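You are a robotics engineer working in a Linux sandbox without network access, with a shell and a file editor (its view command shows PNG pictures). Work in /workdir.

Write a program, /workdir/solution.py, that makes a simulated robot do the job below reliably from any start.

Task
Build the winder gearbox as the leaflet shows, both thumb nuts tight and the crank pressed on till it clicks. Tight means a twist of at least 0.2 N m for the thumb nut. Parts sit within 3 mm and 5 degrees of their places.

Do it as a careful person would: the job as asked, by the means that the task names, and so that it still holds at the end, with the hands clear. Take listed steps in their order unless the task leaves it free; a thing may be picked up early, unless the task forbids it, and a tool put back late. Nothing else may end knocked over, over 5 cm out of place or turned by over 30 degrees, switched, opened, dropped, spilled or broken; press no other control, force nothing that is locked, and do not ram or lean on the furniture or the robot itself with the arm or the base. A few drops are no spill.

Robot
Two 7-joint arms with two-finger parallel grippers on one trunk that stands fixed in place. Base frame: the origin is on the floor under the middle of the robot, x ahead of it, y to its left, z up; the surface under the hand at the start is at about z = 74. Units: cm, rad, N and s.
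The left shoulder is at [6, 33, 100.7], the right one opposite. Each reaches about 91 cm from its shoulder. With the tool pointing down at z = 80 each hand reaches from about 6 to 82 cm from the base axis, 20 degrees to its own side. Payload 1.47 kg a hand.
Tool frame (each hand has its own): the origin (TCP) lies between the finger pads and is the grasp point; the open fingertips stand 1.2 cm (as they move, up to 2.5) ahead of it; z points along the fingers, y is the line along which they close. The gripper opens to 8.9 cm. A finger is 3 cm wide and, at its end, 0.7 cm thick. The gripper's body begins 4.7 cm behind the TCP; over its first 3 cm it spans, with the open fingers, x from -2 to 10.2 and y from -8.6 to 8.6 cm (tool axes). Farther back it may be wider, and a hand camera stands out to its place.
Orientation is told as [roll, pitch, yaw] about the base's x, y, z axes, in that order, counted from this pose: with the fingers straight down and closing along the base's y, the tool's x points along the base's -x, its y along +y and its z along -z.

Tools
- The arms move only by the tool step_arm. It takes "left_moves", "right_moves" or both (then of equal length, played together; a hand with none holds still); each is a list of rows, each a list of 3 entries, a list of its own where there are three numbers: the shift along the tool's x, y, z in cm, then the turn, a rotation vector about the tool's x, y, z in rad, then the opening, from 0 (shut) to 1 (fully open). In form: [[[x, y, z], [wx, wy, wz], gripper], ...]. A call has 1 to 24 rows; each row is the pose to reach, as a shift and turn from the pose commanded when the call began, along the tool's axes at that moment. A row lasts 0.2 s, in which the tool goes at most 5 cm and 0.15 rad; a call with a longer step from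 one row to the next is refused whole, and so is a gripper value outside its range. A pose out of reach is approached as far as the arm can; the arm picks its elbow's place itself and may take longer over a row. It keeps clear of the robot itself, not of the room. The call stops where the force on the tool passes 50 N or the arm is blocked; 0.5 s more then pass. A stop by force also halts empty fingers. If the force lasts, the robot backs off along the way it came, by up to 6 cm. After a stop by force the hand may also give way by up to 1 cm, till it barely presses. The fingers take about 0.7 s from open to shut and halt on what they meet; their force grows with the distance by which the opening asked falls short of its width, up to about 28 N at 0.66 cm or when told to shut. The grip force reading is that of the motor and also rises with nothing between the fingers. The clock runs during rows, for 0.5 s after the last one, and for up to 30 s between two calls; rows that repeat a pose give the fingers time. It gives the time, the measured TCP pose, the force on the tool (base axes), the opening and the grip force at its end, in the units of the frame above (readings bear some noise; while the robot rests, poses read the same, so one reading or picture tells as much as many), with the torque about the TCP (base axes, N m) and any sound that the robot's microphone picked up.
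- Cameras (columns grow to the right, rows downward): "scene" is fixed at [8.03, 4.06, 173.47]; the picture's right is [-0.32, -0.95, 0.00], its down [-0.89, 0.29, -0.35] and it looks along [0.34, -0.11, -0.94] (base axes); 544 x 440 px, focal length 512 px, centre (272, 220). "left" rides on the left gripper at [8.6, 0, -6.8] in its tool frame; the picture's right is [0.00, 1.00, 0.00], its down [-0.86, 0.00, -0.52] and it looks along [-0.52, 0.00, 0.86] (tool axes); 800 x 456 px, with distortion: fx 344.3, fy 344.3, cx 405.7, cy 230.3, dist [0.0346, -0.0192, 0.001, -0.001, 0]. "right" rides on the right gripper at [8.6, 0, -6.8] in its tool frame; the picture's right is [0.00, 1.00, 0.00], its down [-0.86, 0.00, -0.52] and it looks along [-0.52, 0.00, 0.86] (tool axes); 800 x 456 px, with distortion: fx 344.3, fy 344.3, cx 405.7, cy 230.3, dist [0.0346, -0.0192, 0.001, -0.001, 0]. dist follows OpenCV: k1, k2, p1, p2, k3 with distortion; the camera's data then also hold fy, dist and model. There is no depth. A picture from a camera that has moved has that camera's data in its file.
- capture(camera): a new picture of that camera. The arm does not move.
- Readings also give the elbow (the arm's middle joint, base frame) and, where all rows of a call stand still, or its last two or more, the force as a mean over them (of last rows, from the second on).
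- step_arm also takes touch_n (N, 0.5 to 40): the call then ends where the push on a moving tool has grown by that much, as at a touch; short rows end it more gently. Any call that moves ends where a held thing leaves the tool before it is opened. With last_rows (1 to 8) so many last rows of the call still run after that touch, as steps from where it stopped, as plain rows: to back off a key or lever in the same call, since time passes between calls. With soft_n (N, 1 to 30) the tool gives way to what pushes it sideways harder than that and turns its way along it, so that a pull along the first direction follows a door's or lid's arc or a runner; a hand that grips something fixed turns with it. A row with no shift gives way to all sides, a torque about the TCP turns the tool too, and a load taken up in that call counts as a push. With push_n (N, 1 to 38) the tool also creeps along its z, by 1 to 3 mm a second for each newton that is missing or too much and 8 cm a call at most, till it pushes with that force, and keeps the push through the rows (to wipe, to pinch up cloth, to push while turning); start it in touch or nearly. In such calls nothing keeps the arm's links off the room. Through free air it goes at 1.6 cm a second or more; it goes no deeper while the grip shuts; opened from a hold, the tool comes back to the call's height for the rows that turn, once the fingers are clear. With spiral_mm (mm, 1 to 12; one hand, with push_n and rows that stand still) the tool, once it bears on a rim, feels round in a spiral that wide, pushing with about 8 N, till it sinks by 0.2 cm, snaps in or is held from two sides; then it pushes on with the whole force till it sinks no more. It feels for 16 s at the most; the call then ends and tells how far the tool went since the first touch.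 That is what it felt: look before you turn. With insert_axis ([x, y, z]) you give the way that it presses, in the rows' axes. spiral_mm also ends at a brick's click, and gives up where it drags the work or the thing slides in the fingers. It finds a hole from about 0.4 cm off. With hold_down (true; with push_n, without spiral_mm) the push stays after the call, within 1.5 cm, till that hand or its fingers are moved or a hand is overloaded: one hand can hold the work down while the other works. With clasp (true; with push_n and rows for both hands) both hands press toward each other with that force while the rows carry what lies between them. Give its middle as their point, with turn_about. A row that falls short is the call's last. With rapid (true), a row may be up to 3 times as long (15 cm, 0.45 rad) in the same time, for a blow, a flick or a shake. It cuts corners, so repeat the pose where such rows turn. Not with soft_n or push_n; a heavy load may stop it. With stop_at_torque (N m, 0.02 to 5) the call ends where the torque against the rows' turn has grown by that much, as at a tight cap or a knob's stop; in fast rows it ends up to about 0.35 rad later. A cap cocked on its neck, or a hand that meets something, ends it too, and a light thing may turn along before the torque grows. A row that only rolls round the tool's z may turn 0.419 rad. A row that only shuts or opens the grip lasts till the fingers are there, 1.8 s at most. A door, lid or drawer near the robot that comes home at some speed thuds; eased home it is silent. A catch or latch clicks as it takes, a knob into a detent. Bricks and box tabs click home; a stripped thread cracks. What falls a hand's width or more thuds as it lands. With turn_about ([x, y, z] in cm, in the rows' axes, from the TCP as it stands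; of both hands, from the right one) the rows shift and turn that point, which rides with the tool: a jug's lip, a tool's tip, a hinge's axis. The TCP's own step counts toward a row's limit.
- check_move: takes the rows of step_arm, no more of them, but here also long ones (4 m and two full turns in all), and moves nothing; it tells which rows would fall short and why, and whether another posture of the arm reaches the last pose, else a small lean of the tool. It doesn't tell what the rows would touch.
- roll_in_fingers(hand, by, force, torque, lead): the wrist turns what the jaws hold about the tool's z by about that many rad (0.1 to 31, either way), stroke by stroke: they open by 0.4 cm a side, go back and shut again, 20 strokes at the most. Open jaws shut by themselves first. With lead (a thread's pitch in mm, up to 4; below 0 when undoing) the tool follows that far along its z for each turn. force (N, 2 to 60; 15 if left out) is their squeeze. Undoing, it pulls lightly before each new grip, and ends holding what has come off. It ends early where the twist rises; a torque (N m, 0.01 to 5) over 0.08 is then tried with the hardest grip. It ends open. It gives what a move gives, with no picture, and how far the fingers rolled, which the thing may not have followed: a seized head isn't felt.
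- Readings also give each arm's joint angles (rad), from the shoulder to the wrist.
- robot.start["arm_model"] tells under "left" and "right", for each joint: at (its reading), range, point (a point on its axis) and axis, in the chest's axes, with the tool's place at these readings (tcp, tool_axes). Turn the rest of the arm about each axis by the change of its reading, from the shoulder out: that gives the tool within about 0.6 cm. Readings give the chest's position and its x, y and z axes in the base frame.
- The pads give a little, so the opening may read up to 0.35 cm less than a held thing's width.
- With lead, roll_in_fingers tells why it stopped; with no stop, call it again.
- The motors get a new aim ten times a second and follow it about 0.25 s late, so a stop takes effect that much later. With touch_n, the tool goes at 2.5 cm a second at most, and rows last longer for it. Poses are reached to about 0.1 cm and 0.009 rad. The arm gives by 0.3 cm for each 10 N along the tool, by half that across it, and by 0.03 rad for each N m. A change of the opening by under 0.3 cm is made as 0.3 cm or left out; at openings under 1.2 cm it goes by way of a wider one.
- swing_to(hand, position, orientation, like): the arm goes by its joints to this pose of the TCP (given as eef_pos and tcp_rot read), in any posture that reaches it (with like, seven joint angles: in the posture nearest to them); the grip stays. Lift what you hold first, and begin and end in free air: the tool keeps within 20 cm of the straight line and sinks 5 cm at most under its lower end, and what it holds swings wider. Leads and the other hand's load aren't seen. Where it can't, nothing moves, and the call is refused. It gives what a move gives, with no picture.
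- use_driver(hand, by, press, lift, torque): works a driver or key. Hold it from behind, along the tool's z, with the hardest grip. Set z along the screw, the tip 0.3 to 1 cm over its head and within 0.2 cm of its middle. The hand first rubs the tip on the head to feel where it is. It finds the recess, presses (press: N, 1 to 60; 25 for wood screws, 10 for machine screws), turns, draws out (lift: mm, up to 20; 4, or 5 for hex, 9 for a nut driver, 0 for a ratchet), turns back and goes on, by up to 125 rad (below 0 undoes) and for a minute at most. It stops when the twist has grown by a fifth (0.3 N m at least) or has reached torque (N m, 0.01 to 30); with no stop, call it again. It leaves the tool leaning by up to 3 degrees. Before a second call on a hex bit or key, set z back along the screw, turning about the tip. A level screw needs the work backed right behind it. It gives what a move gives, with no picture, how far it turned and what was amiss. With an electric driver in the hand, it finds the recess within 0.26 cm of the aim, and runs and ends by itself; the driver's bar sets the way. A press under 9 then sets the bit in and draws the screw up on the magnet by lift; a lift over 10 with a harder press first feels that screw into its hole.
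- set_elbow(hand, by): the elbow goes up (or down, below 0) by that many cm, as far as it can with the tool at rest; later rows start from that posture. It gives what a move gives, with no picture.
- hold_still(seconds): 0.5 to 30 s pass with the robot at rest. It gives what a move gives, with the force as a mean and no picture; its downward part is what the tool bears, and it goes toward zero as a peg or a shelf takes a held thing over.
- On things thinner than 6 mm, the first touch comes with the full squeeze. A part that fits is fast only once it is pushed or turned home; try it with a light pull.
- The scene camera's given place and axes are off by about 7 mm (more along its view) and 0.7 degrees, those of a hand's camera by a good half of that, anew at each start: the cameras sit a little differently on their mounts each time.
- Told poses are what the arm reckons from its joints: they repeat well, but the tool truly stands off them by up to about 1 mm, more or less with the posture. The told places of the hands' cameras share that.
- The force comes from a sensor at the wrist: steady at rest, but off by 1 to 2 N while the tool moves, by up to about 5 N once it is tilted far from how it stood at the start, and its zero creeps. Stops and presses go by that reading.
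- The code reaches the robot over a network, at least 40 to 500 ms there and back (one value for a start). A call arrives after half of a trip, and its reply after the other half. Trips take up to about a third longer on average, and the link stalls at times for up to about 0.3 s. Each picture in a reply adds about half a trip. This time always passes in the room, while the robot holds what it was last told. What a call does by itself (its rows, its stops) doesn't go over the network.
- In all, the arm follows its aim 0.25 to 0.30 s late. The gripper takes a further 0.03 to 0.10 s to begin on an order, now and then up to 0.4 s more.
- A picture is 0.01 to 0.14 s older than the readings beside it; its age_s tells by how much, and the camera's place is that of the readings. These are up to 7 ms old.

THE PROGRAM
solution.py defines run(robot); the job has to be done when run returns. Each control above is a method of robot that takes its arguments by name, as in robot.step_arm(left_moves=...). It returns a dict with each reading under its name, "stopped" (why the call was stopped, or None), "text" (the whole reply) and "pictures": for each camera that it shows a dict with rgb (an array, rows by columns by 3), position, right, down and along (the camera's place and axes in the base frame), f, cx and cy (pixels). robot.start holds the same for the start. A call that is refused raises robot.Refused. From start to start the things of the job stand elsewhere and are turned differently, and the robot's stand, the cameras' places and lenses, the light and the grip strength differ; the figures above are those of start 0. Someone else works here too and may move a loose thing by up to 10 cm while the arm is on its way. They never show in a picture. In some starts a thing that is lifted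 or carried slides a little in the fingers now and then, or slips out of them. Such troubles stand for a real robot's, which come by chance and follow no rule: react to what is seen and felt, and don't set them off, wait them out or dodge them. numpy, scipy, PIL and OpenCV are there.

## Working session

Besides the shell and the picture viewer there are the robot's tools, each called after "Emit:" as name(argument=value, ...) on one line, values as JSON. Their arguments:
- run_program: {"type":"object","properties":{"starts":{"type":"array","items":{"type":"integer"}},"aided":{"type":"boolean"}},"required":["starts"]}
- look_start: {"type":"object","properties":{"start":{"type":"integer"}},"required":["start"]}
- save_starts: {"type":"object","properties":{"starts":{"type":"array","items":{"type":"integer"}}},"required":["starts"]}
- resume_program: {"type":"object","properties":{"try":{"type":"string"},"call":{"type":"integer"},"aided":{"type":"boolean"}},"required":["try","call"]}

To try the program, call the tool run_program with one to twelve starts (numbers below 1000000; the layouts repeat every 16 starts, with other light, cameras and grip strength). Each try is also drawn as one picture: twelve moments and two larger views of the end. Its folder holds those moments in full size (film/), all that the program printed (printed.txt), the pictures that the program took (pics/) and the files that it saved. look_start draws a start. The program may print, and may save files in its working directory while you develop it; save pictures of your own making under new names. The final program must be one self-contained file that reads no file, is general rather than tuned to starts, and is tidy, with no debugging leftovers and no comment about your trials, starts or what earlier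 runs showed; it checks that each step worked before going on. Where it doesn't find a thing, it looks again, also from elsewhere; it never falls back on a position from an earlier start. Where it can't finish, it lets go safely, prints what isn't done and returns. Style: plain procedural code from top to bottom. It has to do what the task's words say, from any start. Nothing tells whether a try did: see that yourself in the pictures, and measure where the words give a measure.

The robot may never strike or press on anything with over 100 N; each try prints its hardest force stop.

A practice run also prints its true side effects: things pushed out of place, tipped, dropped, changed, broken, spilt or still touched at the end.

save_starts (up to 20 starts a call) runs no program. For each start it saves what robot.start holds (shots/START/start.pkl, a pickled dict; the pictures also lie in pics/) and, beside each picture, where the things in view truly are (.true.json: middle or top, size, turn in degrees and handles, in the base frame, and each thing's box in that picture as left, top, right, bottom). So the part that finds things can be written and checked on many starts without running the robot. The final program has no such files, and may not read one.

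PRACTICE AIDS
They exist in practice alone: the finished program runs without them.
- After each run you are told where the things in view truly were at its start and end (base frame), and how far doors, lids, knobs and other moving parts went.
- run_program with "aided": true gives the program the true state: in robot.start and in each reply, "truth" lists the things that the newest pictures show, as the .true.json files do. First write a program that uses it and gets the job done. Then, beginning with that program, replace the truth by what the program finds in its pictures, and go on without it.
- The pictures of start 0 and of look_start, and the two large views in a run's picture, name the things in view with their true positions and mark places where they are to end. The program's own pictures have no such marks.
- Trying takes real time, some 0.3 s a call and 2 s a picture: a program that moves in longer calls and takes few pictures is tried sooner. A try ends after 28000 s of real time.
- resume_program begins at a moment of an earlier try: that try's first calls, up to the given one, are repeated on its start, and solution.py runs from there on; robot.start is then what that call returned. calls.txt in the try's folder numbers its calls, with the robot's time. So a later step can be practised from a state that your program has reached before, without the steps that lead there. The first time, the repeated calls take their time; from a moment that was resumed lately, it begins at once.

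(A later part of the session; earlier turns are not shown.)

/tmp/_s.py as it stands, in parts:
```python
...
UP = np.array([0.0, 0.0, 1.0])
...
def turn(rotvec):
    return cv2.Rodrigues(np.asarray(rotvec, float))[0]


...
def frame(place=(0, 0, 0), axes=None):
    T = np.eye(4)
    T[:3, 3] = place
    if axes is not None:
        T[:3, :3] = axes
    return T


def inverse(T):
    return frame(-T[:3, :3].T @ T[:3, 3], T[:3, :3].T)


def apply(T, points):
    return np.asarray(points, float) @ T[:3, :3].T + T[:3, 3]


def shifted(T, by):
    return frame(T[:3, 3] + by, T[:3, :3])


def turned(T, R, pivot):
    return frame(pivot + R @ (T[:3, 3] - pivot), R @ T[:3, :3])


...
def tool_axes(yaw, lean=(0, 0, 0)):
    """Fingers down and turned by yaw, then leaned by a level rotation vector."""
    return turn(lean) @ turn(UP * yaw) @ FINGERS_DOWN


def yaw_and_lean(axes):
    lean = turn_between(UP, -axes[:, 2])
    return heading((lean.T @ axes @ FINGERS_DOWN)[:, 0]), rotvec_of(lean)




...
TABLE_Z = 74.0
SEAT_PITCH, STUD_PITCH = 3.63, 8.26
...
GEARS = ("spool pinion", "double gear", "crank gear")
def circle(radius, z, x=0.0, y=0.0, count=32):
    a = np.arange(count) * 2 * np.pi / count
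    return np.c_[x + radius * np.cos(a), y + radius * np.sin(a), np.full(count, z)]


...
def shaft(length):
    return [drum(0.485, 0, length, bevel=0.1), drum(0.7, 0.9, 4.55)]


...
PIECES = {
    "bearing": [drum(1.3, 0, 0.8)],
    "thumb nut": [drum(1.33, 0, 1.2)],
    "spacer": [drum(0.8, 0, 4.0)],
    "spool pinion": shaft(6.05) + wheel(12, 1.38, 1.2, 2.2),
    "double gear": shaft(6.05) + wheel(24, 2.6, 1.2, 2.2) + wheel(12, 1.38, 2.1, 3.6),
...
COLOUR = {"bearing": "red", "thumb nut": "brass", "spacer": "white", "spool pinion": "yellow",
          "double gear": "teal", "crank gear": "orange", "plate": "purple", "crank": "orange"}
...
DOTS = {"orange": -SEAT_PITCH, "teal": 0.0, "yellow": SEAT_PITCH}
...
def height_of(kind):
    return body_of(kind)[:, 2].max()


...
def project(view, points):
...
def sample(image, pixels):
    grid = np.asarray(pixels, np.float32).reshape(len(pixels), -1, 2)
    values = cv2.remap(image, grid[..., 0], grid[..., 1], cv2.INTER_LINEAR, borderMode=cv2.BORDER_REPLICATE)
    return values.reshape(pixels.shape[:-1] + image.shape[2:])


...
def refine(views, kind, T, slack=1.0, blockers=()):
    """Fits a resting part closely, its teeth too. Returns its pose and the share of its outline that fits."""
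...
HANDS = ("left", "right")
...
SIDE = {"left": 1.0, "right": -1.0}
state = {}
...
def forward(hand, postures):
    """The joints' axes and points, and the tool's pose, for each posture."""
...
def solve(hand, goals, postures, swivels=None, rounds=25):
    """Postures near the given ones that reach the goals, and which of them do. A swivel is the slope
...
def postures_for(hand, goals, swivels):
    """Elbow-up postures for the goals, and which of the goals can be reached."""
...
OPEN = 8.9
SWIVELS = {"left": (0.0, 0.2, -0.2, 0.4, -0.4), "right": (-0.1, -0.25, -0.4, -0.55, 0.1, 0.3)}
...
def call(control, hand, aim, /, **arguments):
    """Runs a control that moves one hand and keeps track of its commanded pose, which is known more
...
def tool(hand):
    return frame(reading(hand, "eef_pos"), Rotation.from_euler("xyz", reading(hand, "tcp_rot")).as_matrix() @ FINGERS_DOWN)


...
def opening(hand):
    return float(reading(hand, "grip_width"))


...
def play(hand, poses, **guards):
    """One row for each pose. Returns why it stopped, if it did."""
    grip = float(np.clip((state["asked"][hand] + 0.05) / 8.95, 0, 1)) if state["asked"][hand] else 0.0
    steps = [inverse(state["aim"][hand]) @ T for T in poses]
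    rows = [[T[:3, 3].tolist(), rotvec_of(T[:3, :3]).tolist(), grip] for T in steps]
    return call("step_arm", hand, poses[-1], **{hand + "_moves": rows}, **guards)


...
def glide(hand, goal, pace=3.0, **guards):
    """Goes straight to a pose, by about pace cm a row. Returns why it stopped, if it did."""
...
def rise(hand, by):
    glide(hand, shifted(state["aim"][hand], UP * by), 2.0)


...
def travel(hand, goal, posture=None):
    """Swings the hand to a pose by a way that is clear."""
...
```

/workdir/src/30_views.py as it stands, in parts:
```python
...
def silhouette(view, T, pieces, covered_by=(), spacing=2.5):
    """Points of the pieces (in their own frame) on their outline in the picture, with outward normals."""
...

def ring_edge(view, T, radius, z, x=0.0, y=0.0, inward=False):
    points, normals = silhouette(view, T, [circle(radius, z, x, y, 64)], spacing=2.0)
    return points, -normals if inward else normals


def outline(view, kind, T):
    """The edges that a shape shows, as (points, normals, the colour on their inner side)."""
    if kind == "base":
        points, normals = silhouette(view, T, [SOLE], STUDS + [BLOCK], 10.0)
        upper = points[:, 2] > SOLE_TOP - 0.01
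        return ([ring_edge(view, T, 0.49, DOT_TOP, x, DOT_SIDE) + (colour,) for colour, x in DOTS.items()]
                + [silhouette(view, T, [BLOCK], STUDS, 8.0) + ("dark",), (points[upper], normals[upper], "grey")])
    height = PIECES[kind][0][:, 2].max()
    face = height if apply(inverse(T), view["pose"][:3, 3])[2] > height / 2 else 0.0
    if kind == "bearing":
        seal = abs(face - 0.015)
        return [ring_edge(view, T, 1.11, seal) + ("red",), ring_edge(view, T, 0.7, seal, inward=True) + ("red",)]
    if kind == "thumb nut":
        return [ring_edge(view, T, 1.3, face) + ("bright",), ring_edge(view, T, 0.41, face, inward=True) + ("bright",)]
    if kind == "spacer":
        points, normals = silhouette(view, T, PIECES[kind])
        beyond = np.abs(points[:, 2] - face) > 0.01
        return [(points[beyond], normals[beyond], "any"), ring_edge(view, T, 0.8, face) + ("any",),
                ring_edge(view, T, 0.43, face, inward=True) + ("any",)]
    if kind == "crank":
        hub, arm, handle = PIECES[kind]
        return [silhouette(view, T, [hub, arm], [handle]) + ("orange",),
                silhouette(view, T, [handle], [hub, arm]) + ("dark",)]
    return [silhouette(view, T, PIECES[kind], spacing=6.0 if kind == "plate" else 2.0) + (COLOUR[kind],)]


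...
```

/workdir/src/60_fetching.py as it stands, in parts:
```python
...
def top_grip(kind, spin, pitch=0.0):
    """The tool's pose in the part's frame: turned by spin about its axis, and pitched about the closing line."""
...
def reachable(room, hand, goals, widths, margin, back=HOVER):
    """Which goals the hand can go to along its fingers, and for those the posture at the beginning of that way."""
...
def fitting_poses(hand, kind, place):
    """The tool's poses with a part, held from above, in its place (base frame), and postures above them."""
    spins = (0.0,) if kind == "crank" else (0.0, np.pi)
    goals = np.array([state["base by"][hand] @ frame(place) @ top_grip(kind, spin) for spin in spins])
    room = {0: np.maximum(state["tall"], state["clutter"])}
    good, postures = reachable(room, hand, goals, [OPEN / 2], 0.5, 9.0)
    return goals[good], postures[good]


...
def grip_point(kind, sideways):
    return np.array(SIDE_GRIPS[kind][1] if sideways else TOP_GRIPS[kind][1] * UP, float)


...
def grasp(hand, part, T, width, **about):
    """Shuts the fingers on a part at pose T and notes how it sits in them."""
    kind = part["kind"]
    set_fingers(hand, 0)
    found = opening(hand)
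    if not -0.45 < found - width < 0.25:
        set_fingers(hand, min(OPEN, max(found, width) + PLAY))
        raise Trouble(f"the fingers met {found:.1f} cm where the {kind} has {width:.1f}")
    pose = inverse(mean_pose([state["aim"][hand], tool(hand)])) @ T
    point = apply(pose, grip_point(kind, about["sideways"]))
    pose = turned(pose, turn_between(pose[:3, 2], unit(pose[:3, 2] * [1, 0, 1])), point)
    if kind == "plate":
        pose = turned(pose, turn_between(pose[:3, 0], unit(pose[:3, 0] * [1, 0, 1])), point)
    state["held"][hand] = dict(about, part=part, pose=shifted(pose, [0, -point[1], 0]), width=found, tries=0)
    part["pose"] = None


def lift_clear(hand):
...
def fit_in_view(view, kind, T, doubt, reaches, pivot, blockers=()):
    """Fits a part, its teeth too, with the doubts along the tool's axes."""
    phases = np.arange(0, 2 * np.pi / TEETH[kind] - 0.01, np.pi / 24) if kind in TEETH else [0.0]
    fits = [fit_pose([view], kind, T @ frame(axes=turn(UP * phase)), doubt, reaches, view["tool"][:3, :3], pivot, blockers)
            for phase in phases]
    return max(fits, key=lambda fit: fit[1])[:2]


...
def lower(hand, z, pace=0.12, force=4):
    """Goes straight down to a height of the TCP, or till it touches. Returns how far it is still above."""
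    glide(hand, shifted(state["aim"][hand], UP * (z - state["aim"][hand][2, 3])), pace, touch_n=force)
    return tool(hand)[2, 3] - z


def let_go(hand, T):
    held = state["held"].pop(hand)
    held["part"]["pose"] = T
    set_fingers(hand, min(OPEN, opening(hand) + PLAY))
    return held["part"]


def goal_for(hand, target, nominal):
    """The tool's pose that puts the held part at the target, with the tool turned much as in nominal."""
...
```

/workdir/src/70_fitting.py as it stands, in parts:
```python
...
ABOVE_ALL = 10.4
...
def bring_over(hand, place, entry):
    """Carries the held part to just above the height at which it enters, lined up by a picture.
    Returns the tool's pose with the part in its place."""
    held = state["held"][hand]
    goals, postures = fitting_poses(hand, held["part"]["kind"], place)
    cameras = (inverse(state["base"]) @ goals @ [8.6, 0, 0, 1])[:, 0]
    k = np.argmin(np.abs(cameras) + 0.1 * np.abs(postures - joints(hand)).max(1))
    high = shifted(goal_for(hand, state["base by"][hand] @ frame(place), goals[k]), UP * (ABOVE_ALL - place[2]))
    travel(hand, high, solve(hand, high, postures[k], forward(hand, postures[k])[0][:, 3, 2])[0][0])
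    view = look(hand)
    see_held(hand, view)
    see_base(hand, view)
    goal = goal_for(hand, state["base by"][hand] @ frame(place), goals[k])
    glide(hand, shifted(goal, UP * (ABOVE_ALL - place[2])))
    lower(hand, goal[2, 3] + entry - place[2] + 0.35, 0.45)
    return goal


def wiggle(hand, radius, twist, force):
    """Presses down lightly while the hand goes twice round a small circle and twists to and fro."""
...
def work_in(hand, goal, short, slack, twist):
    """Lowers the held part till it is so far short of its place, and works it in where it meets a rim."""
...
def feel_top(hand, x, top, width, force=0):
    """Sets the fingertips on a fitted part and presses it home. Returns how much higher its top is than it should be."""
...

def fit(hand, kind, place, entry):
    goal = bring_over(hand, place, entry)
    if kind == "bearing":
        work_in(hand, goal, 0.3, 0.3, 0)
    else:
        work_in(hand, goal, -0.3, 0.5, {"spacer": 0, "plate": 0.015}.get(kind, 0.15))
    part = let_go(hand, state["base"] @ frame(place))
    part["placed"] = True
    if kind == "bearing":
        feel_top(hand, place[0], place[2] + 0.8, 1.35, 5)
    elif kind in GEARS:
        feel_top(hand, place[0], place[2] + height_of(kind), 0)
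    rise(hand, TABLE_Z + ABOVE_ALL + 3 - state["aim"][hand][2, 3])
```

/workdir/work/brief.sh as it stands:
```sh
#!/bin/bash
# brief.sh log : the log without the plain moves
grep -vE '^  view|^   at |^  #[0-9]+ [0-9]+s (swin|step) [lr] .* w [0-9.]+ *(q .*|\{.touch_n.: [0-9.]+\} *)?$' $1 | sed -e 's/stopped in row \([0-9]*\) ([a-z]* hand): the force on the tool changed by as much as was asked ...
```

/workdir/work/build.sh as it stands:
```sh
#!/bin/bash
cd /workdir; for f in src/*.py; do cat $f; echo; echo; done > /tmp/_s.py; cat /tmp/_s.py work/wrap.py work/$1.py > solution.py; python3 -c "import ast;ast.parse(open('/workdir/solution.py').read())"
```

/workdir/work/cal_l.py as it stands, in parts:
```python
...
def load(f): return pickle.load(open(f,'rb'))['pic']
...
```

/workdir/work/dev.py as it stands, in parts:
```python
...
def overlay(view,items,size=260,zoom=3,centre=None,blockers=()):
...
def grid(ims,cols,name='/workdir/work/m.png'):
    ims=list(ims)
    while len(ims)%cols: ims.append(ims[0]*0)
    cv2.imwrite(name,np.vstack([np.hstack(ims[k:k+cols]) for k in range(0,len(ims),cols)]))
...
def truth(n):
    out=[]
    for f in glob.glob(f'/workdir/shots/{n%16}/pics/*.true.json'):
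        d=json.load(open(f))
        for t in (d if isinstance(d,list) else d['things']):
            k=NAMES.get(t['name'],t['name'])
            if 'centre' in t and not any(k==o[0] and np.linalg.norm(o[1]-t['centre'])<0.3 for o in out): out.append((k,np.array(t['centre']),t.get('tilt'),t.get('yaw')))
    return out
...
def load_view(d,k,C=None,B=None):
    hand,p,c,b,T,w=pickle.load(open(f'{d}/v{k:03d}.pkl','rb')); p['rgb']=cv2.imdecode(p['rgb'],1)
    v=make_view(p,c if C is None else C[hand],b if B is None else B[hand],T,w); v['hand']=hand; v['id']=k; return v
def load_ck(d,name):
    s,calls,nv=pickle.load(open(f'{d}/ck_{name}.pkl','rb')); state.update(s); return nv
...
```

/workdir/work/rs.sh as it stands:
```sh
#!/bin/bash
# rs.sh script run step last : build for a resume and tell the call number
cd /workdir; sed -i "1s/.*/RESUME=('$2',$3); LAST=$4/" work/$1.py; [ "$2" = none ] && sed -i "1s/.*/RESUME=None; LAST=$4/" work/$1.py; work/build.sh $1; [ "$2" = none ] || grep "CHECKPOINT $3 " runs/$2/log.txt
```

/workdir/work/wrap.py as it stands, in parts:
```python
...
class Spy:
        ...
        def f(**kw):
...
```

View /workdir/work/m.png

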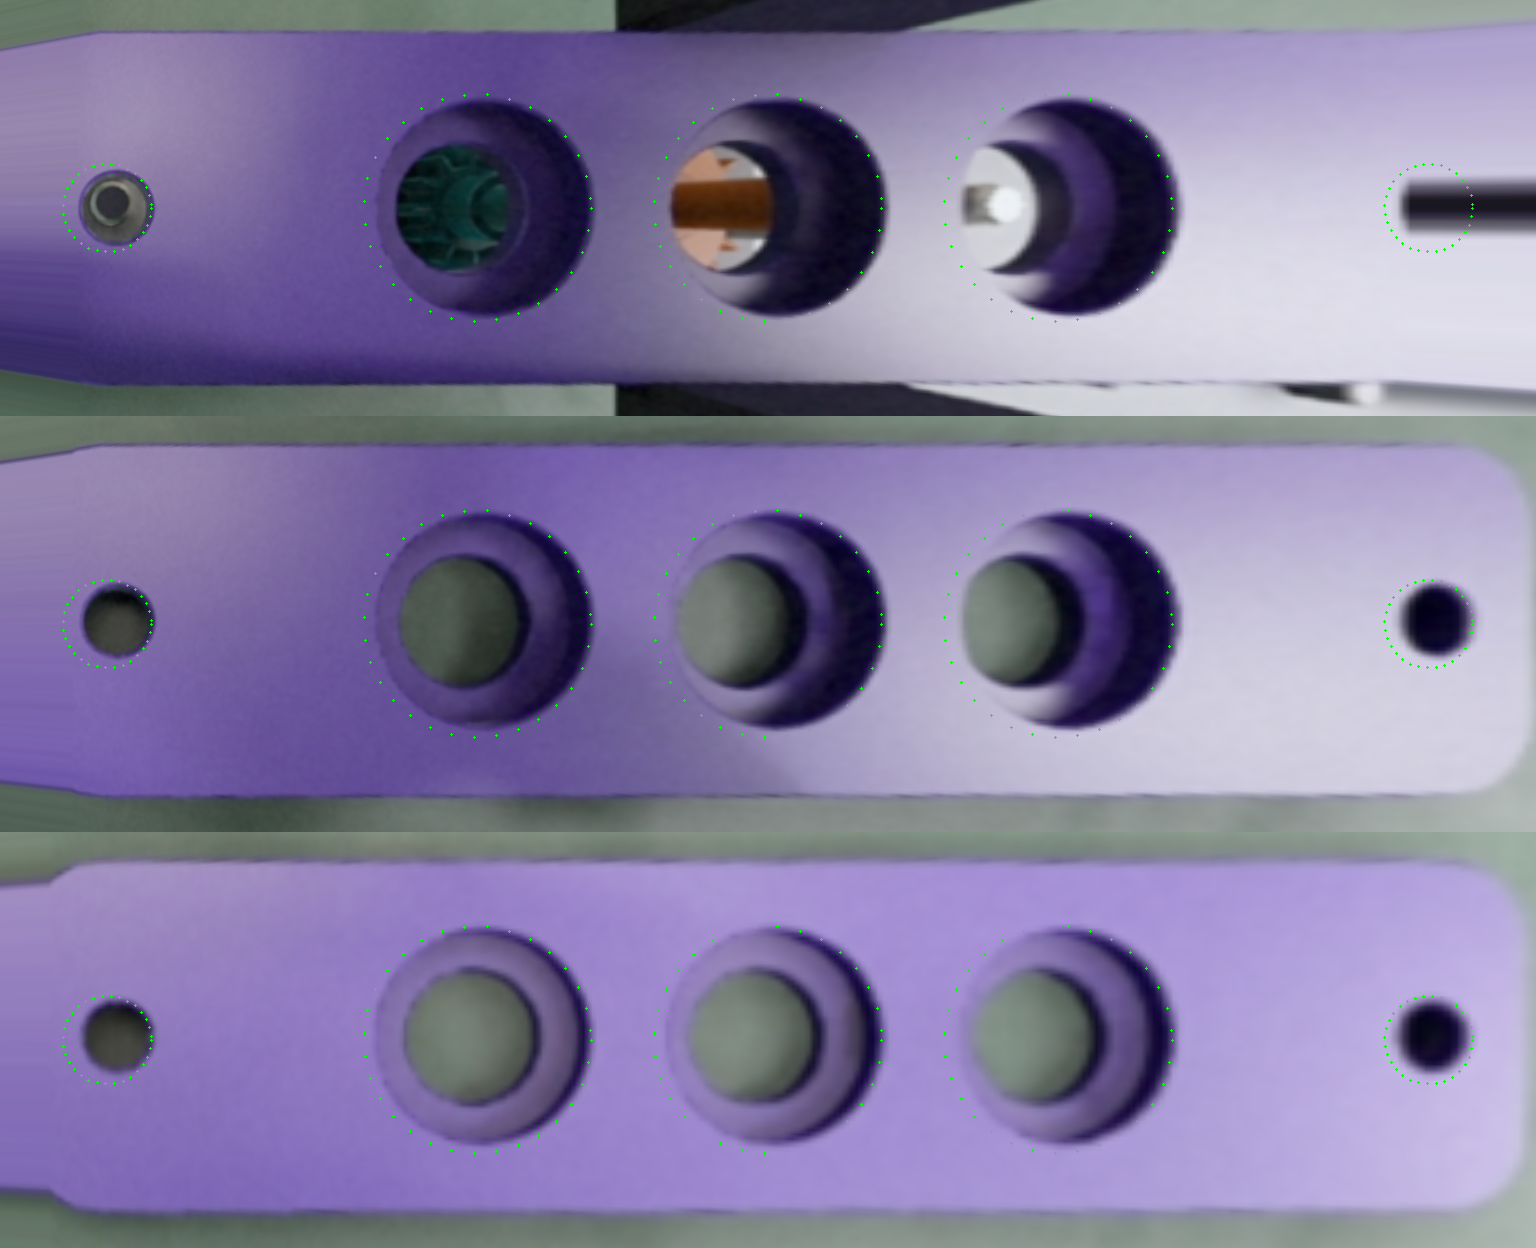

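```bash
cd /workdir; python3 - <<'E'
p='src/30_views.py'; s=open(p).read()
s=s.replace('''    return [silhouette(view, T, PIECES[kind], spacing=6.0 if kind == "plate" else 2.0) + (COLOUR[kind],)]
''','''    if kind == "plate":
        holes = [(1.35, x) for x in DOTS.values()] + [(0.46, side * STUD_PITCH) for side in (-1, 1)]
        return ([silhouette(view, T, PIECES[kind], spacing=6.0) + ("any",)]
                + [ring_edge(view, T, radius, height, x, spacing=5.0) + ("any",) for radius, x in holes])
    return [silhouette(view, T, PIECES[kind], spacing=2.0) + (COLOUR[kind],)]
''')
s=s.replace('''def ring_edge(view, T, radius, z, x=0.0, y=0.0, inward=False):
    points, normals = silhouette(view, T, [circle(radius, z, x, y, 64)], spacing=2.0)''','''def ring_edge(view, T, radius, z, x=0.0, y=0.0, inward=False, spacing=2.0):
    points, normals = silhouette(view, T, [circle(radius, z, x, y, 64)], spacing=spacing)''')
open(p,'w').write(s)
p='src/70_fitting.py'; s=open(p).read()
old=s[s.index("    high = shifted(goal_for(hand, state[\"base by\"][hand] @ frame(place), goals[k]), UP * (ABOVE_ALL - place[2]))"):s.index("    travel(hand, high, solve(")]
new='''    aside = -state["base"][:3, 1] * (6.5 if held["part"]["kind"] == "plate" else 3.0)
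    high = shifted(goal_for(hand, state["base by"][hand] @ frame(place), goals[k]), UP * (ABOVE_ALL - place[2]) + aside)
'''
s=s.replace(old,new)
open(p,'w').write(s)
E
cat > /tmp/a.py <<'E'
exec(open('/workdir/work/dev.py').read())
d='runs/017_start0'; load_ck(d,'8')
vs=[load_view(d,k) for k in (46,47)]
print(refine(vs,'plate',frame((37.33,11.905,74),turn(UP*1.536)),0.4))
v=load_view(d,48)
G=v['tool']@frame((0,0.03,2.505),turn(UP*np.pi)@np.diag([1,-1,-1.])); pivot=apply(G,grip_point('plate',False))
for doubt,re in (((0.2,0.1,0.003,0.002,0.001,0.002),(5,3,2)),((0.5,0.1,0.5,0.002,0.15,0.002),(14,9,5,3,2))):
    T,s=fit_in_view(v,'plate',G,doubt,re,pivot); L=inverse(v['tool'])@T; print(round(s,2),L[:3,3],L[:3,2],L[:3,0])
print([t for t in truth(0) if t[0]=='plate'])
E
python3 /tmp/a.py; work/rs.sh e7 017_start0 8 12;  sed -n 226,228p runs/017_start0/calls.txt | cut -c1-150; grep -B2 "CHECKPOINT 8" runs/017_start0/log.txt | cut -c1-100
```

```text
(array([[ 0.035, -0.999,  0.   , 37.374],
       [ 0.999,  0.035, -0.   , 11.986],
       [ 0.   ,  0.   ,  1.   , 74.   ],
       [ 0.   ,  0.   ,  0.   ,  1.   ]]), np.float64(0.8946360153256705))
0.8 [-0.106  0.027  2.504] [ 0.  0. -1.] [-1.    -0.002 -0.   ]
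0.84 [-0.068  0.026  2.458] [ 0.002 -0.    -1.   ] [-1.    -0.001 -0.002]
[('plate', array([37.5, 11.9, 74.4]), 0, -92.0)]
CHECKPOINT 8 call 227
226 384.1 s step_arm
227 385.5 s step_arm
228 387.1 s step_arm
  #226 384s step l [48.38, 1.22, 80.52] [-0.002, -0.004, 1.569] F [0.2, 0.4, 0.0] Mz 0.01 w 2.88   
  #227 386s step l [48.4, 1.24, 87.38] [-0.002, -0.004, 1.569] F [0.1, 0.0, -0.3] Mz 0.0 w 2.88   
CHECKPOINT 8 call 227
```

```bash
cd /workdir; cat > /tmp/a.py <<'E'
exec(open('/workdir/work/dev.py').read())
d='runs/017_start0'; load_ck(d,'8')
for h in HANDS:
    print(state['arms'][h]['range'])
    for yaw in (-np.pi/2,0,np.pi/2,np.pi-0.1):
        g=frame((48.5,-7,84),tool_axes(yaw)); q,ok=postures_for(h,g,SWIVELS[h][0]); print(h,yaw,q[0],ok,forward(h,q)[0][0,6]@g[:3,2])
st=pickle.load(open('shots/0/start.pkl','rb')); print(st.keys())
E
python3 /tmp/a.py
```

```text
[[-3.054 -2.025 -3.054 -0.052 -3.054 -1.658 -3.054]
 [ 3.054  2.059  3.054  3.159  3.054  3.107  3.054]]
left -1.5707963267948966 [ 0.755  0.514 -0.     1.718 -0.     0.909  2.326] [ True] -0.999999999822226
left 0 [ 0.755  0.514 -0.     1.719 -0.     0.909 -2.387] [ True] -0.9999999998171039
left 1.5707963267948966 [ 0.755  0.514 -0.     1.719 -0.     0.909 -0.816] [ True] -0.9999999998284087
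left 3.041592653589793 [ 0.755  0.514 -0.     1.718 -0.     0.909  0.655] [ True] -0.999999999833728
[[-3.054 -2.025 -3.054 -0.052 -3.054 -1.658 -3.054]
 [ 3.054  2.059  3.054  3.159  3.054  3.107  3.054]]
right -1.5707963267948966 [ 0.905  0.28  -0.37   2.1    0.142  0.785 -1.123] [ True] 0.9999999999995797
right 0 [ 0.905  0.28  -0.37   2.1    0.142  0.785 -2.694] [ True] 0.9999999999996696
right 1.5707963267948966 [ 0.905  0.28  -0.37   2.099  0.142  0.785  2.018] [ True] 0.9999999999998089
right 3.041592653589793 [ 0.905  0.28  -0.37   2.099  0.142  0.785  0.548] [ True] 0.9999999999997297
dict_keys(['stopped', 'text', 'time', 'left_eef_pos', 'left_tcp_rot', 'left_wrist_force', 'left_moment', 'left_grip_width', 'left_gripper_force', 'left_joint angles', 'left_elbow', 'right_eef_pos', 'right_tcp_rot', 'right_wrist_force', 'right_moment', 'right_grip_width', 'right_gripper_force', 'right_joint angles', 'right_elbow', 'chest position', 'chest axes', 'pictures', 'arm_model'])
```

View /workdir/work/leaf5.png

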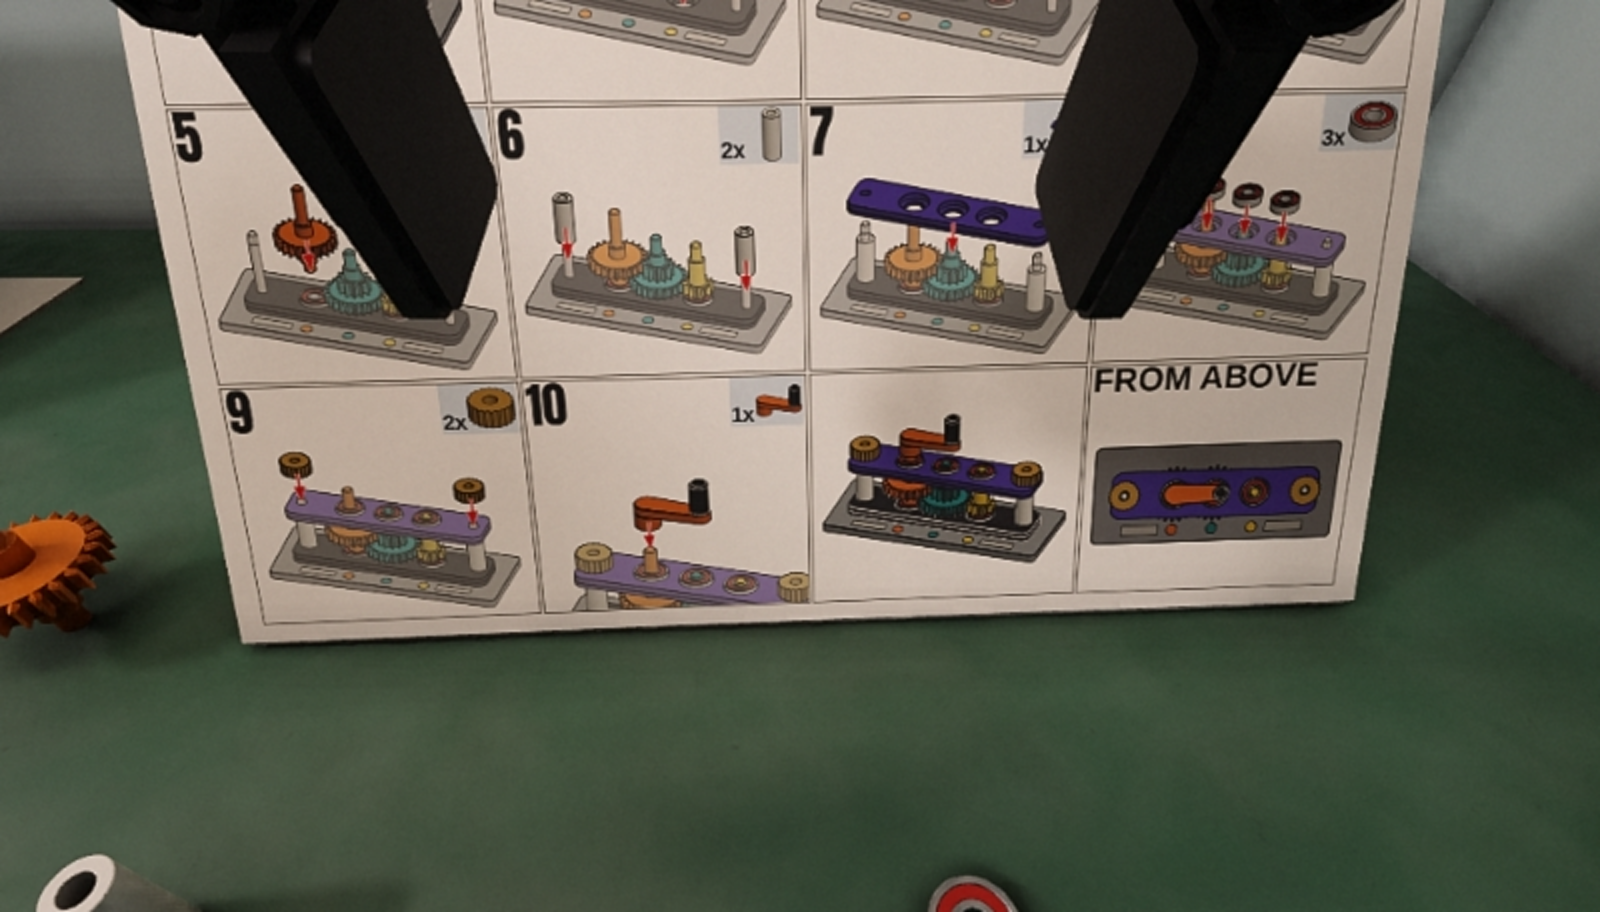

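```bash
cd /workdir; python3 - <<'E'
p='src/60_fetching.py'; s=open(p).read()
s=s.replace('''    spins = (0.0,) if kind == "crank" else (0.0, np.pi)
    goals = np.array([state["base by"][hand] @ frame(place) @ top_grip(kind, spin) for spin in spins])
    room = {0: np.maximum(state["tall"], state["clutter"])}
    good, postures = reachable(room, hand, goals, [OPEN / 2], 0.5, 9.0)
''','''    spins = {"crank": [0.0], "thumb nut": np.arange(12) * np.pi / 6}.get(kind, [0.0, np.pi])
    goals = np.array([state["base by"][hand] @ frame(place) @ top_grip(kind, spin) for spin in spins])
    room = {0: np.maximum(state["tall"], state["clutter"])}
    good, postures = reachable(room, hand, goals, [OPEN / 2], 0.5, 9.0)
    if kind == "thumb nut":
        good = np.all([np.roll(good, k) for k in range(6)], 0) & (SIDE[hand] * postures[:, 6] > -0.35)
''')
open(p,'w').write(s)
p='src/70_fitting.py'; s=open(p).read()
s=s[:s.index("def fit(hand, kind")]+'''def screw_on(hand, goal, place):
    """Starts the held nut on its stud, runs it down and tightens it."""
    lower(hand, goal[2, 3], 0.06, 2.5)
    wiggle(hand, 0.1, 0, 3)
    start = state["aim"][hand]
    axis = apply(start, state["held"][hand]["pose"][:3, 3])
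    play(hand, [turned(start, turn(-UP * 0.108 * k), axis) for k in range(1, 25)], push_n=4)
    part = let_go(hand, state["base"] @ frame(place))
    part["placed"] = True
    glide(hand, frame(np.append(apply(state["base by"][hand], place)[:2], state["aim"][hand][2, 3]),
                      tool_axes(yaw_and_lean(start[:3, :3])[0])))
    for _ in range(3):
        call("roll_in_fingers", hand, state["aim"][hand], hand=hand, by=31, force=15, torque=0.3, lead=1.25)
        state["aim"][hand] = tool(hand)
        state["asked"][hand] = opening(hand)
        if "twist" in state["now"]["text"]:
            break


def press_on(hand, goal, place):
    """Presses the held crank onto its shaft."""
    lower(hand, goal[2, 3] - 1, 0.08, 4)
    wiggle(hand, 0.12, 0, 4)
    lower(hand, goal[2, 3] - 1.5, 0.08, 10)
    lower(hand, goal[2, 3] - 1.5, 0.08, 25)
    part = let_go(hand, state["base"] @ frame(place))
    part["placed"] = True


def fit(hand, kind, place, entry):
    goal = bring_over(hand, place, entry)
    if kind == "thumb nut":
        screw_on(hand, goal, place)
    elif kind == "crank":
        press_on(hand, goal, place)
    else:
        if kind == "bearing":
            work_in(hand, goal, 0.3, 0.3, 0)
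        else:
            work_in(hand, goal, -0.3, 0.5, {"spacer": 0, "plate": 0.015}.get(kind, 0.15))
        part = let_go(hand, state["base"] @ frame(place))
        part["placed"] = True
    if kind == "bearing" and place[2] < 3:
        feel_top(hand, place[0], place[2] + 0.8, 1.35, 5)
    elif kind == "bearing":
        feel_top(hand, place[0], place[2] + 0.8, 1.5, 5)
    elif kind in GEARS:
        feel_top(hand, place[0], place[2] + height_of(kind), 0)
    rise(hand, TABLE_Z + ABOVE_ALL + 3 - state["aim"][hand][2, 3])
'''
open(p,'w').write(s)
E
work/rs.sh e7 017_start0 8 14
```

```text
CHECKPOINT 8 call 227
```

Emit:
resume_program(try="017_start0", call=227)

```text
start 0: the program ran to its end; ended at 595 s after 129 calls; force stops 0; side effects: none; picture: runs/018_start0/film.png
truly, at the start (base frame, cm): crank gear middle [67.8, 23.0, 77.9], turned 9.0 degrees; double gear middle [48.2, 28.7, 77.0], turned 162.0 degrees; spool pinion middle [47.5, 18.3, 77.3], turned -5.0 degrees; ball bearing middle [32.3, -27.7, 74.4], turned 153.0 degrees; ball bearing middle [38.7, -14.9, 74.4], turned 76.0 degrees; ball bearing middle [32.0, -36.5, 74.4], turned 152.0 degrees; ball bearing middle [45.0, -31.0, 74.4], turned 55.0 degrees; ball bearing middle [52.0, -26.3, 74.4], turned -136.0 degrees; ball bearing middle [57.5, -9.4, 74.4], turned -51.0 degrees; bearing plate middle [37.5, 11.9, 74.4], turned -92.0 degrees; spacer tube middle [37.5, -6.1, 76.0], turned 173.0 degrees; spacer tube middle [57.5, 12.7, 76.0], turned 134.0 degrees; thumb nut middle [28.1, -6.1, 74.6], turned -164.0 degrees; thumb nut middle [47.9, -43.2, 74.6], turned -137.0 degrees; crank middle [32.7, 27.9, 74.9], turned -94.0 degrees; gear holder middle [47.3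, 16.4, 74.7], turned -87.0 degrees
truly, at the end (base frame, cm): crank gear middle [48.5, -3.4, 79.3], turned -158.0 degrees; double gear middle [48.4, -7.0, 78.3], turned -137.0 degrees; spool pinion middle [48.5, -10.6, 78.4], turned -21.0 degrees; ball bearing middle [48.4, -7.0, 80.8], turned 154.0 degrees; ball bearing middle [48.5, -3.4, 80.8], turned -16.0 degrees; ball bearing middle [48.5, -10.6, 80.8], turned -127.0 degrees; ball bearing middle [48.5, -10.6, 75.9], turned -48.0 degrees; bearing plate middle [48.5, -7.0, 80.4], turned -90.0 degrees; spacer tube middle [48.5, -15.2, 78.0], turned 38.0 degrees; thumb nut middle [28.1, -6.1, 74.6], turned -164.0 degrees; thumb nut middle [29.3, 2.8, 74.6], turned -77.0 degrees; crank middle [32.7, 27.9, 74.9], turned -94.0 degrees; gearbox base middle [48.5, -7.0, 77.8], turned -90.0 degrees; gear holder middle [47.3, 16.4, 74.7], turned -87.0 degrees
truly, parts that move: brown mailer right inner wall turns from 90 (shut) to 0 (open) degrees: 0 at the start, 0 to 0 on the way, 0 at the end; brown mailer right wall top turns from 90 (shut) to 0 (open) degrees: 0 at the start, 0 to 0 on the way, 0 at the end; brown mailer right front ear turns from 90 (shut) to 0 (open) degrees: -0 at the start, -0 to -0 on the way, -0 at the end; brown mailer right outer wall turns from 90 (shut) to 0 (open) degrees: 0 at the start, 0 to 0 on the way, 0 at the end
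```

```bash
cd /workdir; work/brief.sh runs/018_start0/log.txt 200
```

```text
CHECKPOINT 8 call 227
PICK plate [37.33 11.905 74. ] [-0. 0. 1.] 1.536 left fit 1.535902456208196 [-0. -0. 0.]
FIT plate (0.0, 0, 6.0) left
 held was [-0.038 0. 2.506] [-0.001 -0. -1. ] -3.142 tool-aim [-0.093 -0.142 -0.025]
 fit plate 0.84 [-0.175 0.015 2.505] [-0.001 0. -1. ] -3.14
 fit plate 0.84 [-0.161 0.021 2.479] [ 0.002 -0. -1. ] -3.141
 held now [-0.175 0.015 2.505] [-0.001 0. -1. ] -3.14
 base moves [0.027 0.003] -0.0004
 goal [48.505 -7.17 82.505]
 #241 406s step l [48.53, -7.26, 84.02] [0.002, -0.002, 1.576] F [0.4, 0.1, 0.2] Mz 0.03 w 4.39 {'touch_n': 3} touch7 
 #242 411s step l [48.56, -7.1, 83.12] [0.0, -0.001, 1.578] F [0.3, 2.5, 2.4] Mz -0.05 w 4.39 {'push_n': 3.5} 
 #243 413s step l [48.54, -7.09, 83.12] [0.0, -0.002, 1.576] F [0.7, 0.6, 0.5] Mz -0.07 w 4.39 {'touch_n': 3} touch4 
 #244 418s step l [48.55, -7.07, 82.49] [0.002, -0.002, 1.574] F [0.2, 2.4, 0.6] Mz -0.06 w 4.39 {'push_n': 3.5} 
CHECKPOINT 9 call 246
PICK bearing [ 44.876 -31.034 74. ] [-0. 0. 1.] -0.0 right fit 1.570796326793271 [-0. -0. 0.]
FIT bearing (3.63, 0, 6.4) right
 held was [-0.002 0. 2.719] [ 0. 0. -1.] -1.573 tool-aim [-0.094 0.03 -0.037]
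 fit bearing 0.92 [-0.003 0.031 2.719] [ 0. 0. -1.] -1.573
 fit bearing 0.88 [0.017 0.031 2.689] [ 0.005 0. -1. ] -1.573
 held now [-0.003 0.031 2.719] [ 0. 0. -1.] -1.573
 base moves [0.038 0.005] -0.0007
 goal [ 48.385 -10.617 83.119]
 #262 450s step r [48.41, -10.64, 83.5] [0.0, -0.002, -1.571] F [0.9, -0.5, -0.7] Mz 0.02 w 2.59 {'touch_n': 3} touch10 
 #267 456s step r [48.44, -10.6, 83.7] [0.0, 0.0, -1.571] F [0.5, -0.4, 0.0] Mz 0.02 w 1.57 {'touch_n': 3} touch9 
 TOP off -0.007
CHECKPOINT 10 call 268
PICK bearing [ 32.194 -27.757 74. ] [ 0. -0. 1.] -0.0 right fit -1.5707963267953233 [0. 0. 0.]
FIT bearing (0.0, 0, 6.4) right
 held was [0.001 0. 2.754] [ 0.001 -0. -1. ] 1.572 tool-aim [-0.092 0.064 -0.01 ]
 fit bearing 0.91 [-0.021 0.018 2.754] [ 0.001 0. -1. ] 1.572
 fit bearing 0.87 [-0.013 0.018 2.741] [ 0.005 0. -1. ] 1.572
 held now [-0.021 0.018 2.754] [ 0.001 0. -1. ] 1.572
 base moves [-0.006 0.019] 0.002
 goal [48.389 -6.953 83.154]
 #289 488s step r [48.41, -6.96, 83.7] [-0.002, -0.002, -1.569] F [0.3, -0.4, 0.1] Mz 0.03 w 1.57 {'touch_n': 3} touch10 
 TOP off -0.007
CHECKPOINT 11 call 290
PICK bearing [ 31.838 -36.512 74. ] [0. 0. 1.] 0.0 right fit -1.8325957145937717 [-0. 0. 0.]
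FIT bearing (-3.63, 0, 6.4) right
 held was [-0.003 0. 2.759] [-0. -0. -1.] 1.309 tool-aim [-0.104 0.025 -0.03 ]
 fit bearing 1.0 [0.006 0.014 2.759] [ 0. 0. -1.] 1.309
 fit bearing 1.0 [0.011 0.014 2.751] [ 0.002 0. -1. ] 1.309
 held now [0.006 0.014 2.759] [ 0. 0. -1.] 1.309
 base moves [-0.004 -0.006] 0.0003
 goal [48.407 -3.341 83.159]
 #311 524s step r [48.39, -3.3, 83.69] [-0.002, -0.002, 1.576] F [0.3, -0.3, 0.2] Mz 0.03 w 1.51 {'touch_n': 3} touch11 
 TOP off -0.017
CHECKPOINT 12 call 312
PICK thumb nut [27.978 -6.156 74. ] [ 0. -0. 1.] -0.0 left fit -2.617993877992405 [0. 0. 0.]
TROUBLE the thumb nut is not where it was
PICK thumb nut [ 47.783 -43.275 74. ] [-0. 0. 1.] -0.0 right put down -1.8325957145962462 [-0.29 0.078 0. ]
PUT DOWN
 held was [0.874 0. 2.857] [-0.297 -0. -0.955] 1.32 tool-aim [-0.069 0.047 0.049]
 fit thumb nut 0.36 [0.862 0.006 2.857] [-0.297 0. -0.955] 1.32
 fit thumb nut 0.53 [1.155 0.001 2.509] [-0.28 -0. -0.96] 1.319
 fit thumb nut 0.52 [ 1.194 -0.002 2.476] [-0.289 -0. -0.957] 1.319
 fit thumb nut 0.49 [ 1.26 -0.005 2.416] [-0.297 -0. -0.955] 1.32
 fit thumb nut 0.53 [1.138 0.002 2.527] [-0.281 -0. -0.96 ] 1.319
 fit thumb nut 0.23 [0.926 0. 2.712] [-0.71 -0. -0.704] 1.384
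 fit thumb nut 0.17 [0.864 0.028 2.6 ] [ 0.048 -0. -0.999] 1.309
 fit thumb nut 0.06 [ 0.841 -0.089 3.418] [-0.329 -0. -0.944] 1.323
 fit thumb nut 0.25 [1.017 0.036 3.119] [-0.442 0. -0.897] 1.335
 fit thumb nut 0.08 [1.071 0.073 3.276] [-0.221 0. -0.975] 1.315
 fit thumb nut 0.26 [1.223 0.031 3.29 ] [-0.588 0. -0.809] 1.357
 fit thumb nut 0.08 [0.857 0.046 3.085] [ 0.061 0. -0.998] 1.309
 fit thumb nut 0.24 [ 1.236 -0.026 3.691] [-0.303 0. -0.953] 1.321
 fit thumb nut 0.13 [0.999 0.089 3.832] [-0.424 0. -0.906] 1.333
 fit thumb nut 0.22 [ 1.148 -0.018 3.806] [-0.267 0. -0.964] 1.318
 fit thumb nut 0.35 [1.408 0.009 3.534] [-0.75 -0. -0.662] 1.395
 fit thumb nut 0.16 [ 1.204 -0.02 3.764] [-0.104 0. -0.995] 1.31
 held now [1.155 0.001 2.509] [-0.28 -0. -0.96] 1.319
 #339 571s step r [29.24, 2.79, 76.98] [0.0, -0.288, -0.785] F [-0.6, 0.1, 0.7] Mz 0.04 w 2.72 {'touch_n': 2} touch7 
PICK thumb nut [29. 3. 74.] [0. 0. 1.] 1.047 left fit -2.6179938779914944 [0. 0. 0.]
TROUBLE the thumb nut is not where it was
PICK thumb nut [28.071 -6.178 74. ] [0. 0. 1.] -0.0 left fit -2.8797932657913203 [-0. 0. 0.]
TROUBLE the thumb nut is not where it was
```

```bash
cd /workdir; sed -n '/CHECKPOINT 12/,$p' runs/018_start0/log.txt | grep -E "view|PICK|PUT| at " | cut -c1-80;  cat > /tmp/a.py <<'E'
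exec(open('/workdir/work/dev.py').read())
d='runs/018_start0'; n=load_ck(d,'12')
import os
ims=[]
for k in range(n+1,n+14):
    if not os.path.exists(f'{d}/v{k:03d}.pkl'): break
    v=load_view(d,k)
    P=[frame(p+(74,)) for p in ((28.07,-6.16),(47.78,-43.27),(29.2,2.8))]
    T=min(P,key=lambda T:np.linalg.norm(project(v,T[:3,3])-[400,230]))
    T2,s=refine([v],'thumb nut',T,0.4); print(k,T2[:3,3],s)
    ims.append(overlay(v,[('thumb nut',T2)],size=130,zoom=3))
grid(ims,4)
E
python3 /tmp/a.py
```

```text
PICK thumb nut [27.978 -6.156 74.   ] [ 0. -0.  1.] -0.0 left fit -2.61799387799
  view 58 left
   at [28.093 -6.137 74.   ] [0. 0. 1.] -0.0
  view 59 left
PICK thumb nut [ 47.783 -43.275  74.   ] [-0.  0.  1.] -0.0 right put down -1.83
  view 60 right
   at [ 47.793 -43.174  74.   ] [0. 0. 1.] -0.0
  view 61 right
   at [ 47.79 -43.21  74.  ] [0. 0. 1.] -0.0
PUT DOWN
  view 62 right
PICK thumb nut [29.  3. 74.] [0. 0. 1.] 1.047 left fit -2.6179938779914944 [0. 0
  view 63 left
   at [29.243  2.775 74.   ] [0. 0. 1.] 1.047
  view 64 left
PICK thumb nut [28.071 -6.178 74.   ] [0. 0. 1.] -0.0 left fit -2.87979326579132
  view 65 left
   at [28.087 -6.131 74.   ] [0. 0. 1.] -0.0
  view 66 left
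58 [28.093 -6.137 74.   ] 0.5632183908045977
59 [28.072 -6.184 74.   ] 0.47619047619047616
60 [ 47.793 -43.175  74.   ] 0.5555555555555556
61 [ 47.797 -43.222  74.   ] 0.5
62 [29.072  3.105 74.   ] 0.05982905982905983
63 [29.244  2.778 74.   ] 0.5057471264367817
64 [29.231  2.719 74.   ] 0.36507936507936506
65 [28.087 -6.13  74.   ] 0.5747126436781609
66 [28.052 -6.209 74.   ] 0.3253968253968254
```

View /workdir/work/m.png

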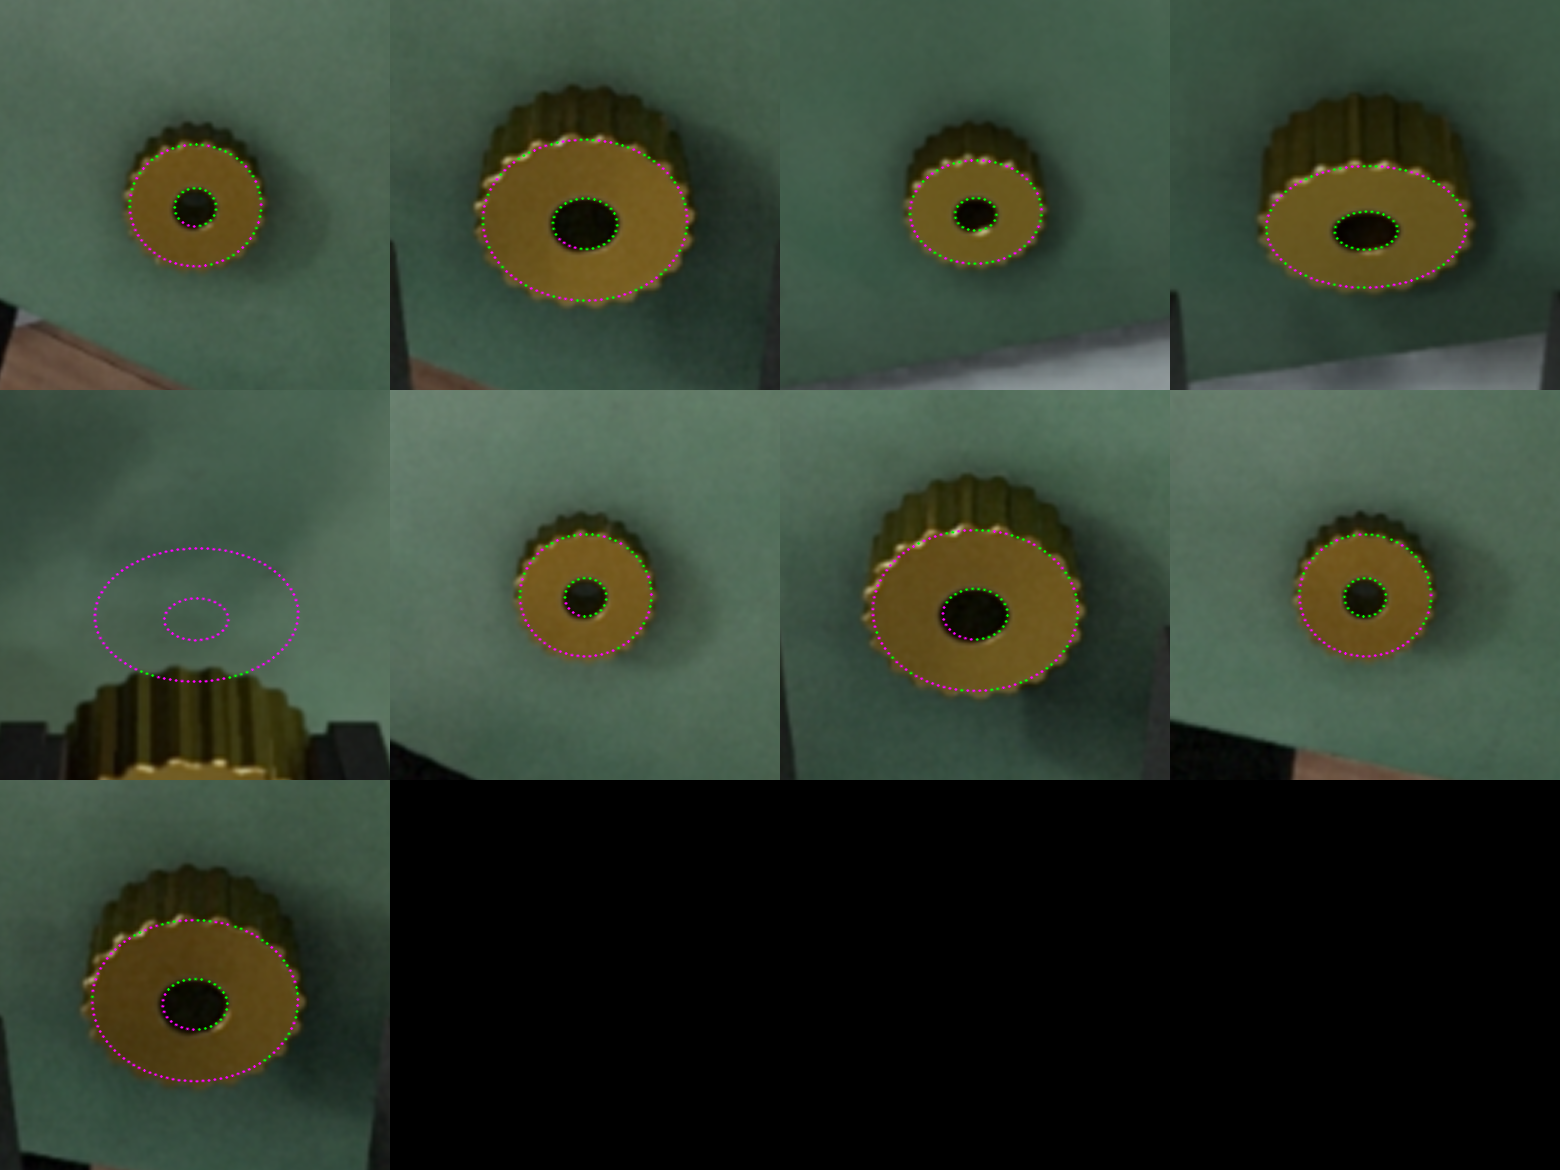

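```bash
cd /workdir; cat > /tmp/a.py <<'E'
exec(open('/workdir/work/dev.py').read())
d='runs/018_start0'; n=load_ck(d,'12')
ims=[]
for k,p in ((59,(28.09,-6.137)),(64,(29.243,2.775)),(61,(47.79,-43.19))):
    v=load_view(d,k)
    xs=np.arange(-1.7,1.7,0.007); P=np.stack(np.meshgrid(xs,xs),-1); P=np.concatenate([P+p,np.full(P.shape[:2]+(1,),75.2)],-1)
    im=(sample(v['rgb'],project(v,P))[:,:,::-1]**0.6*255).astype(np.uint8).copy()
    for r in (0.42,1.3,1.4):
        for a in np.arange(0,6.28,0.1): cv2.circle(im,(int((1.7+r*np.cos(a))/0.007),int((1.7+r*np.sin(a))/0.007)),1,(0,0,255),-1)
    ims.append(im)
    a=np.arange(720)*np.pi/360; Q=np.c_[p[0]+1.35*np.cos(a),p[1]+1.35*np.sin(a),0*a+75.2]
    s=sample(v['rgb'],project(v,Q)[None])[0]; f=np.abs(np.fft.rfft(s[:,0]-s[:,1])); print(np.argsort(-f[8:40])[:3]+8)
grid(ims,3)
E
python3 /tmp/a.py; grep -E "step . .* w 2\.[5-9]" runs/018_start0/log.txt | tail -3 | cut -c1-120
```

```text
[20 19 21]
[20 19 21]
[20 18 22]
  #337 567s step r [29.27, 2.74, 78.76] [-0.002, -0.288, -0.785] F [-0.1, -0.1, 0.1] Mz 0.04 w 2.72   
  #338 569s step r [29.25, 2.79, 77.28] [-0.002, -0.288, -0.785] F [-0.1, 0.4, -0.1] Mz 0.02 w 2.72 {'touch_n': 3}  
  #339 571s step r [29.24, 2.79, 76.98] [0.0, -0.288, -0.785] F [-0.6, 0.1, 0.7] Mz 0.04 w 2.72 {'touch_n': 2} stopped i
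```

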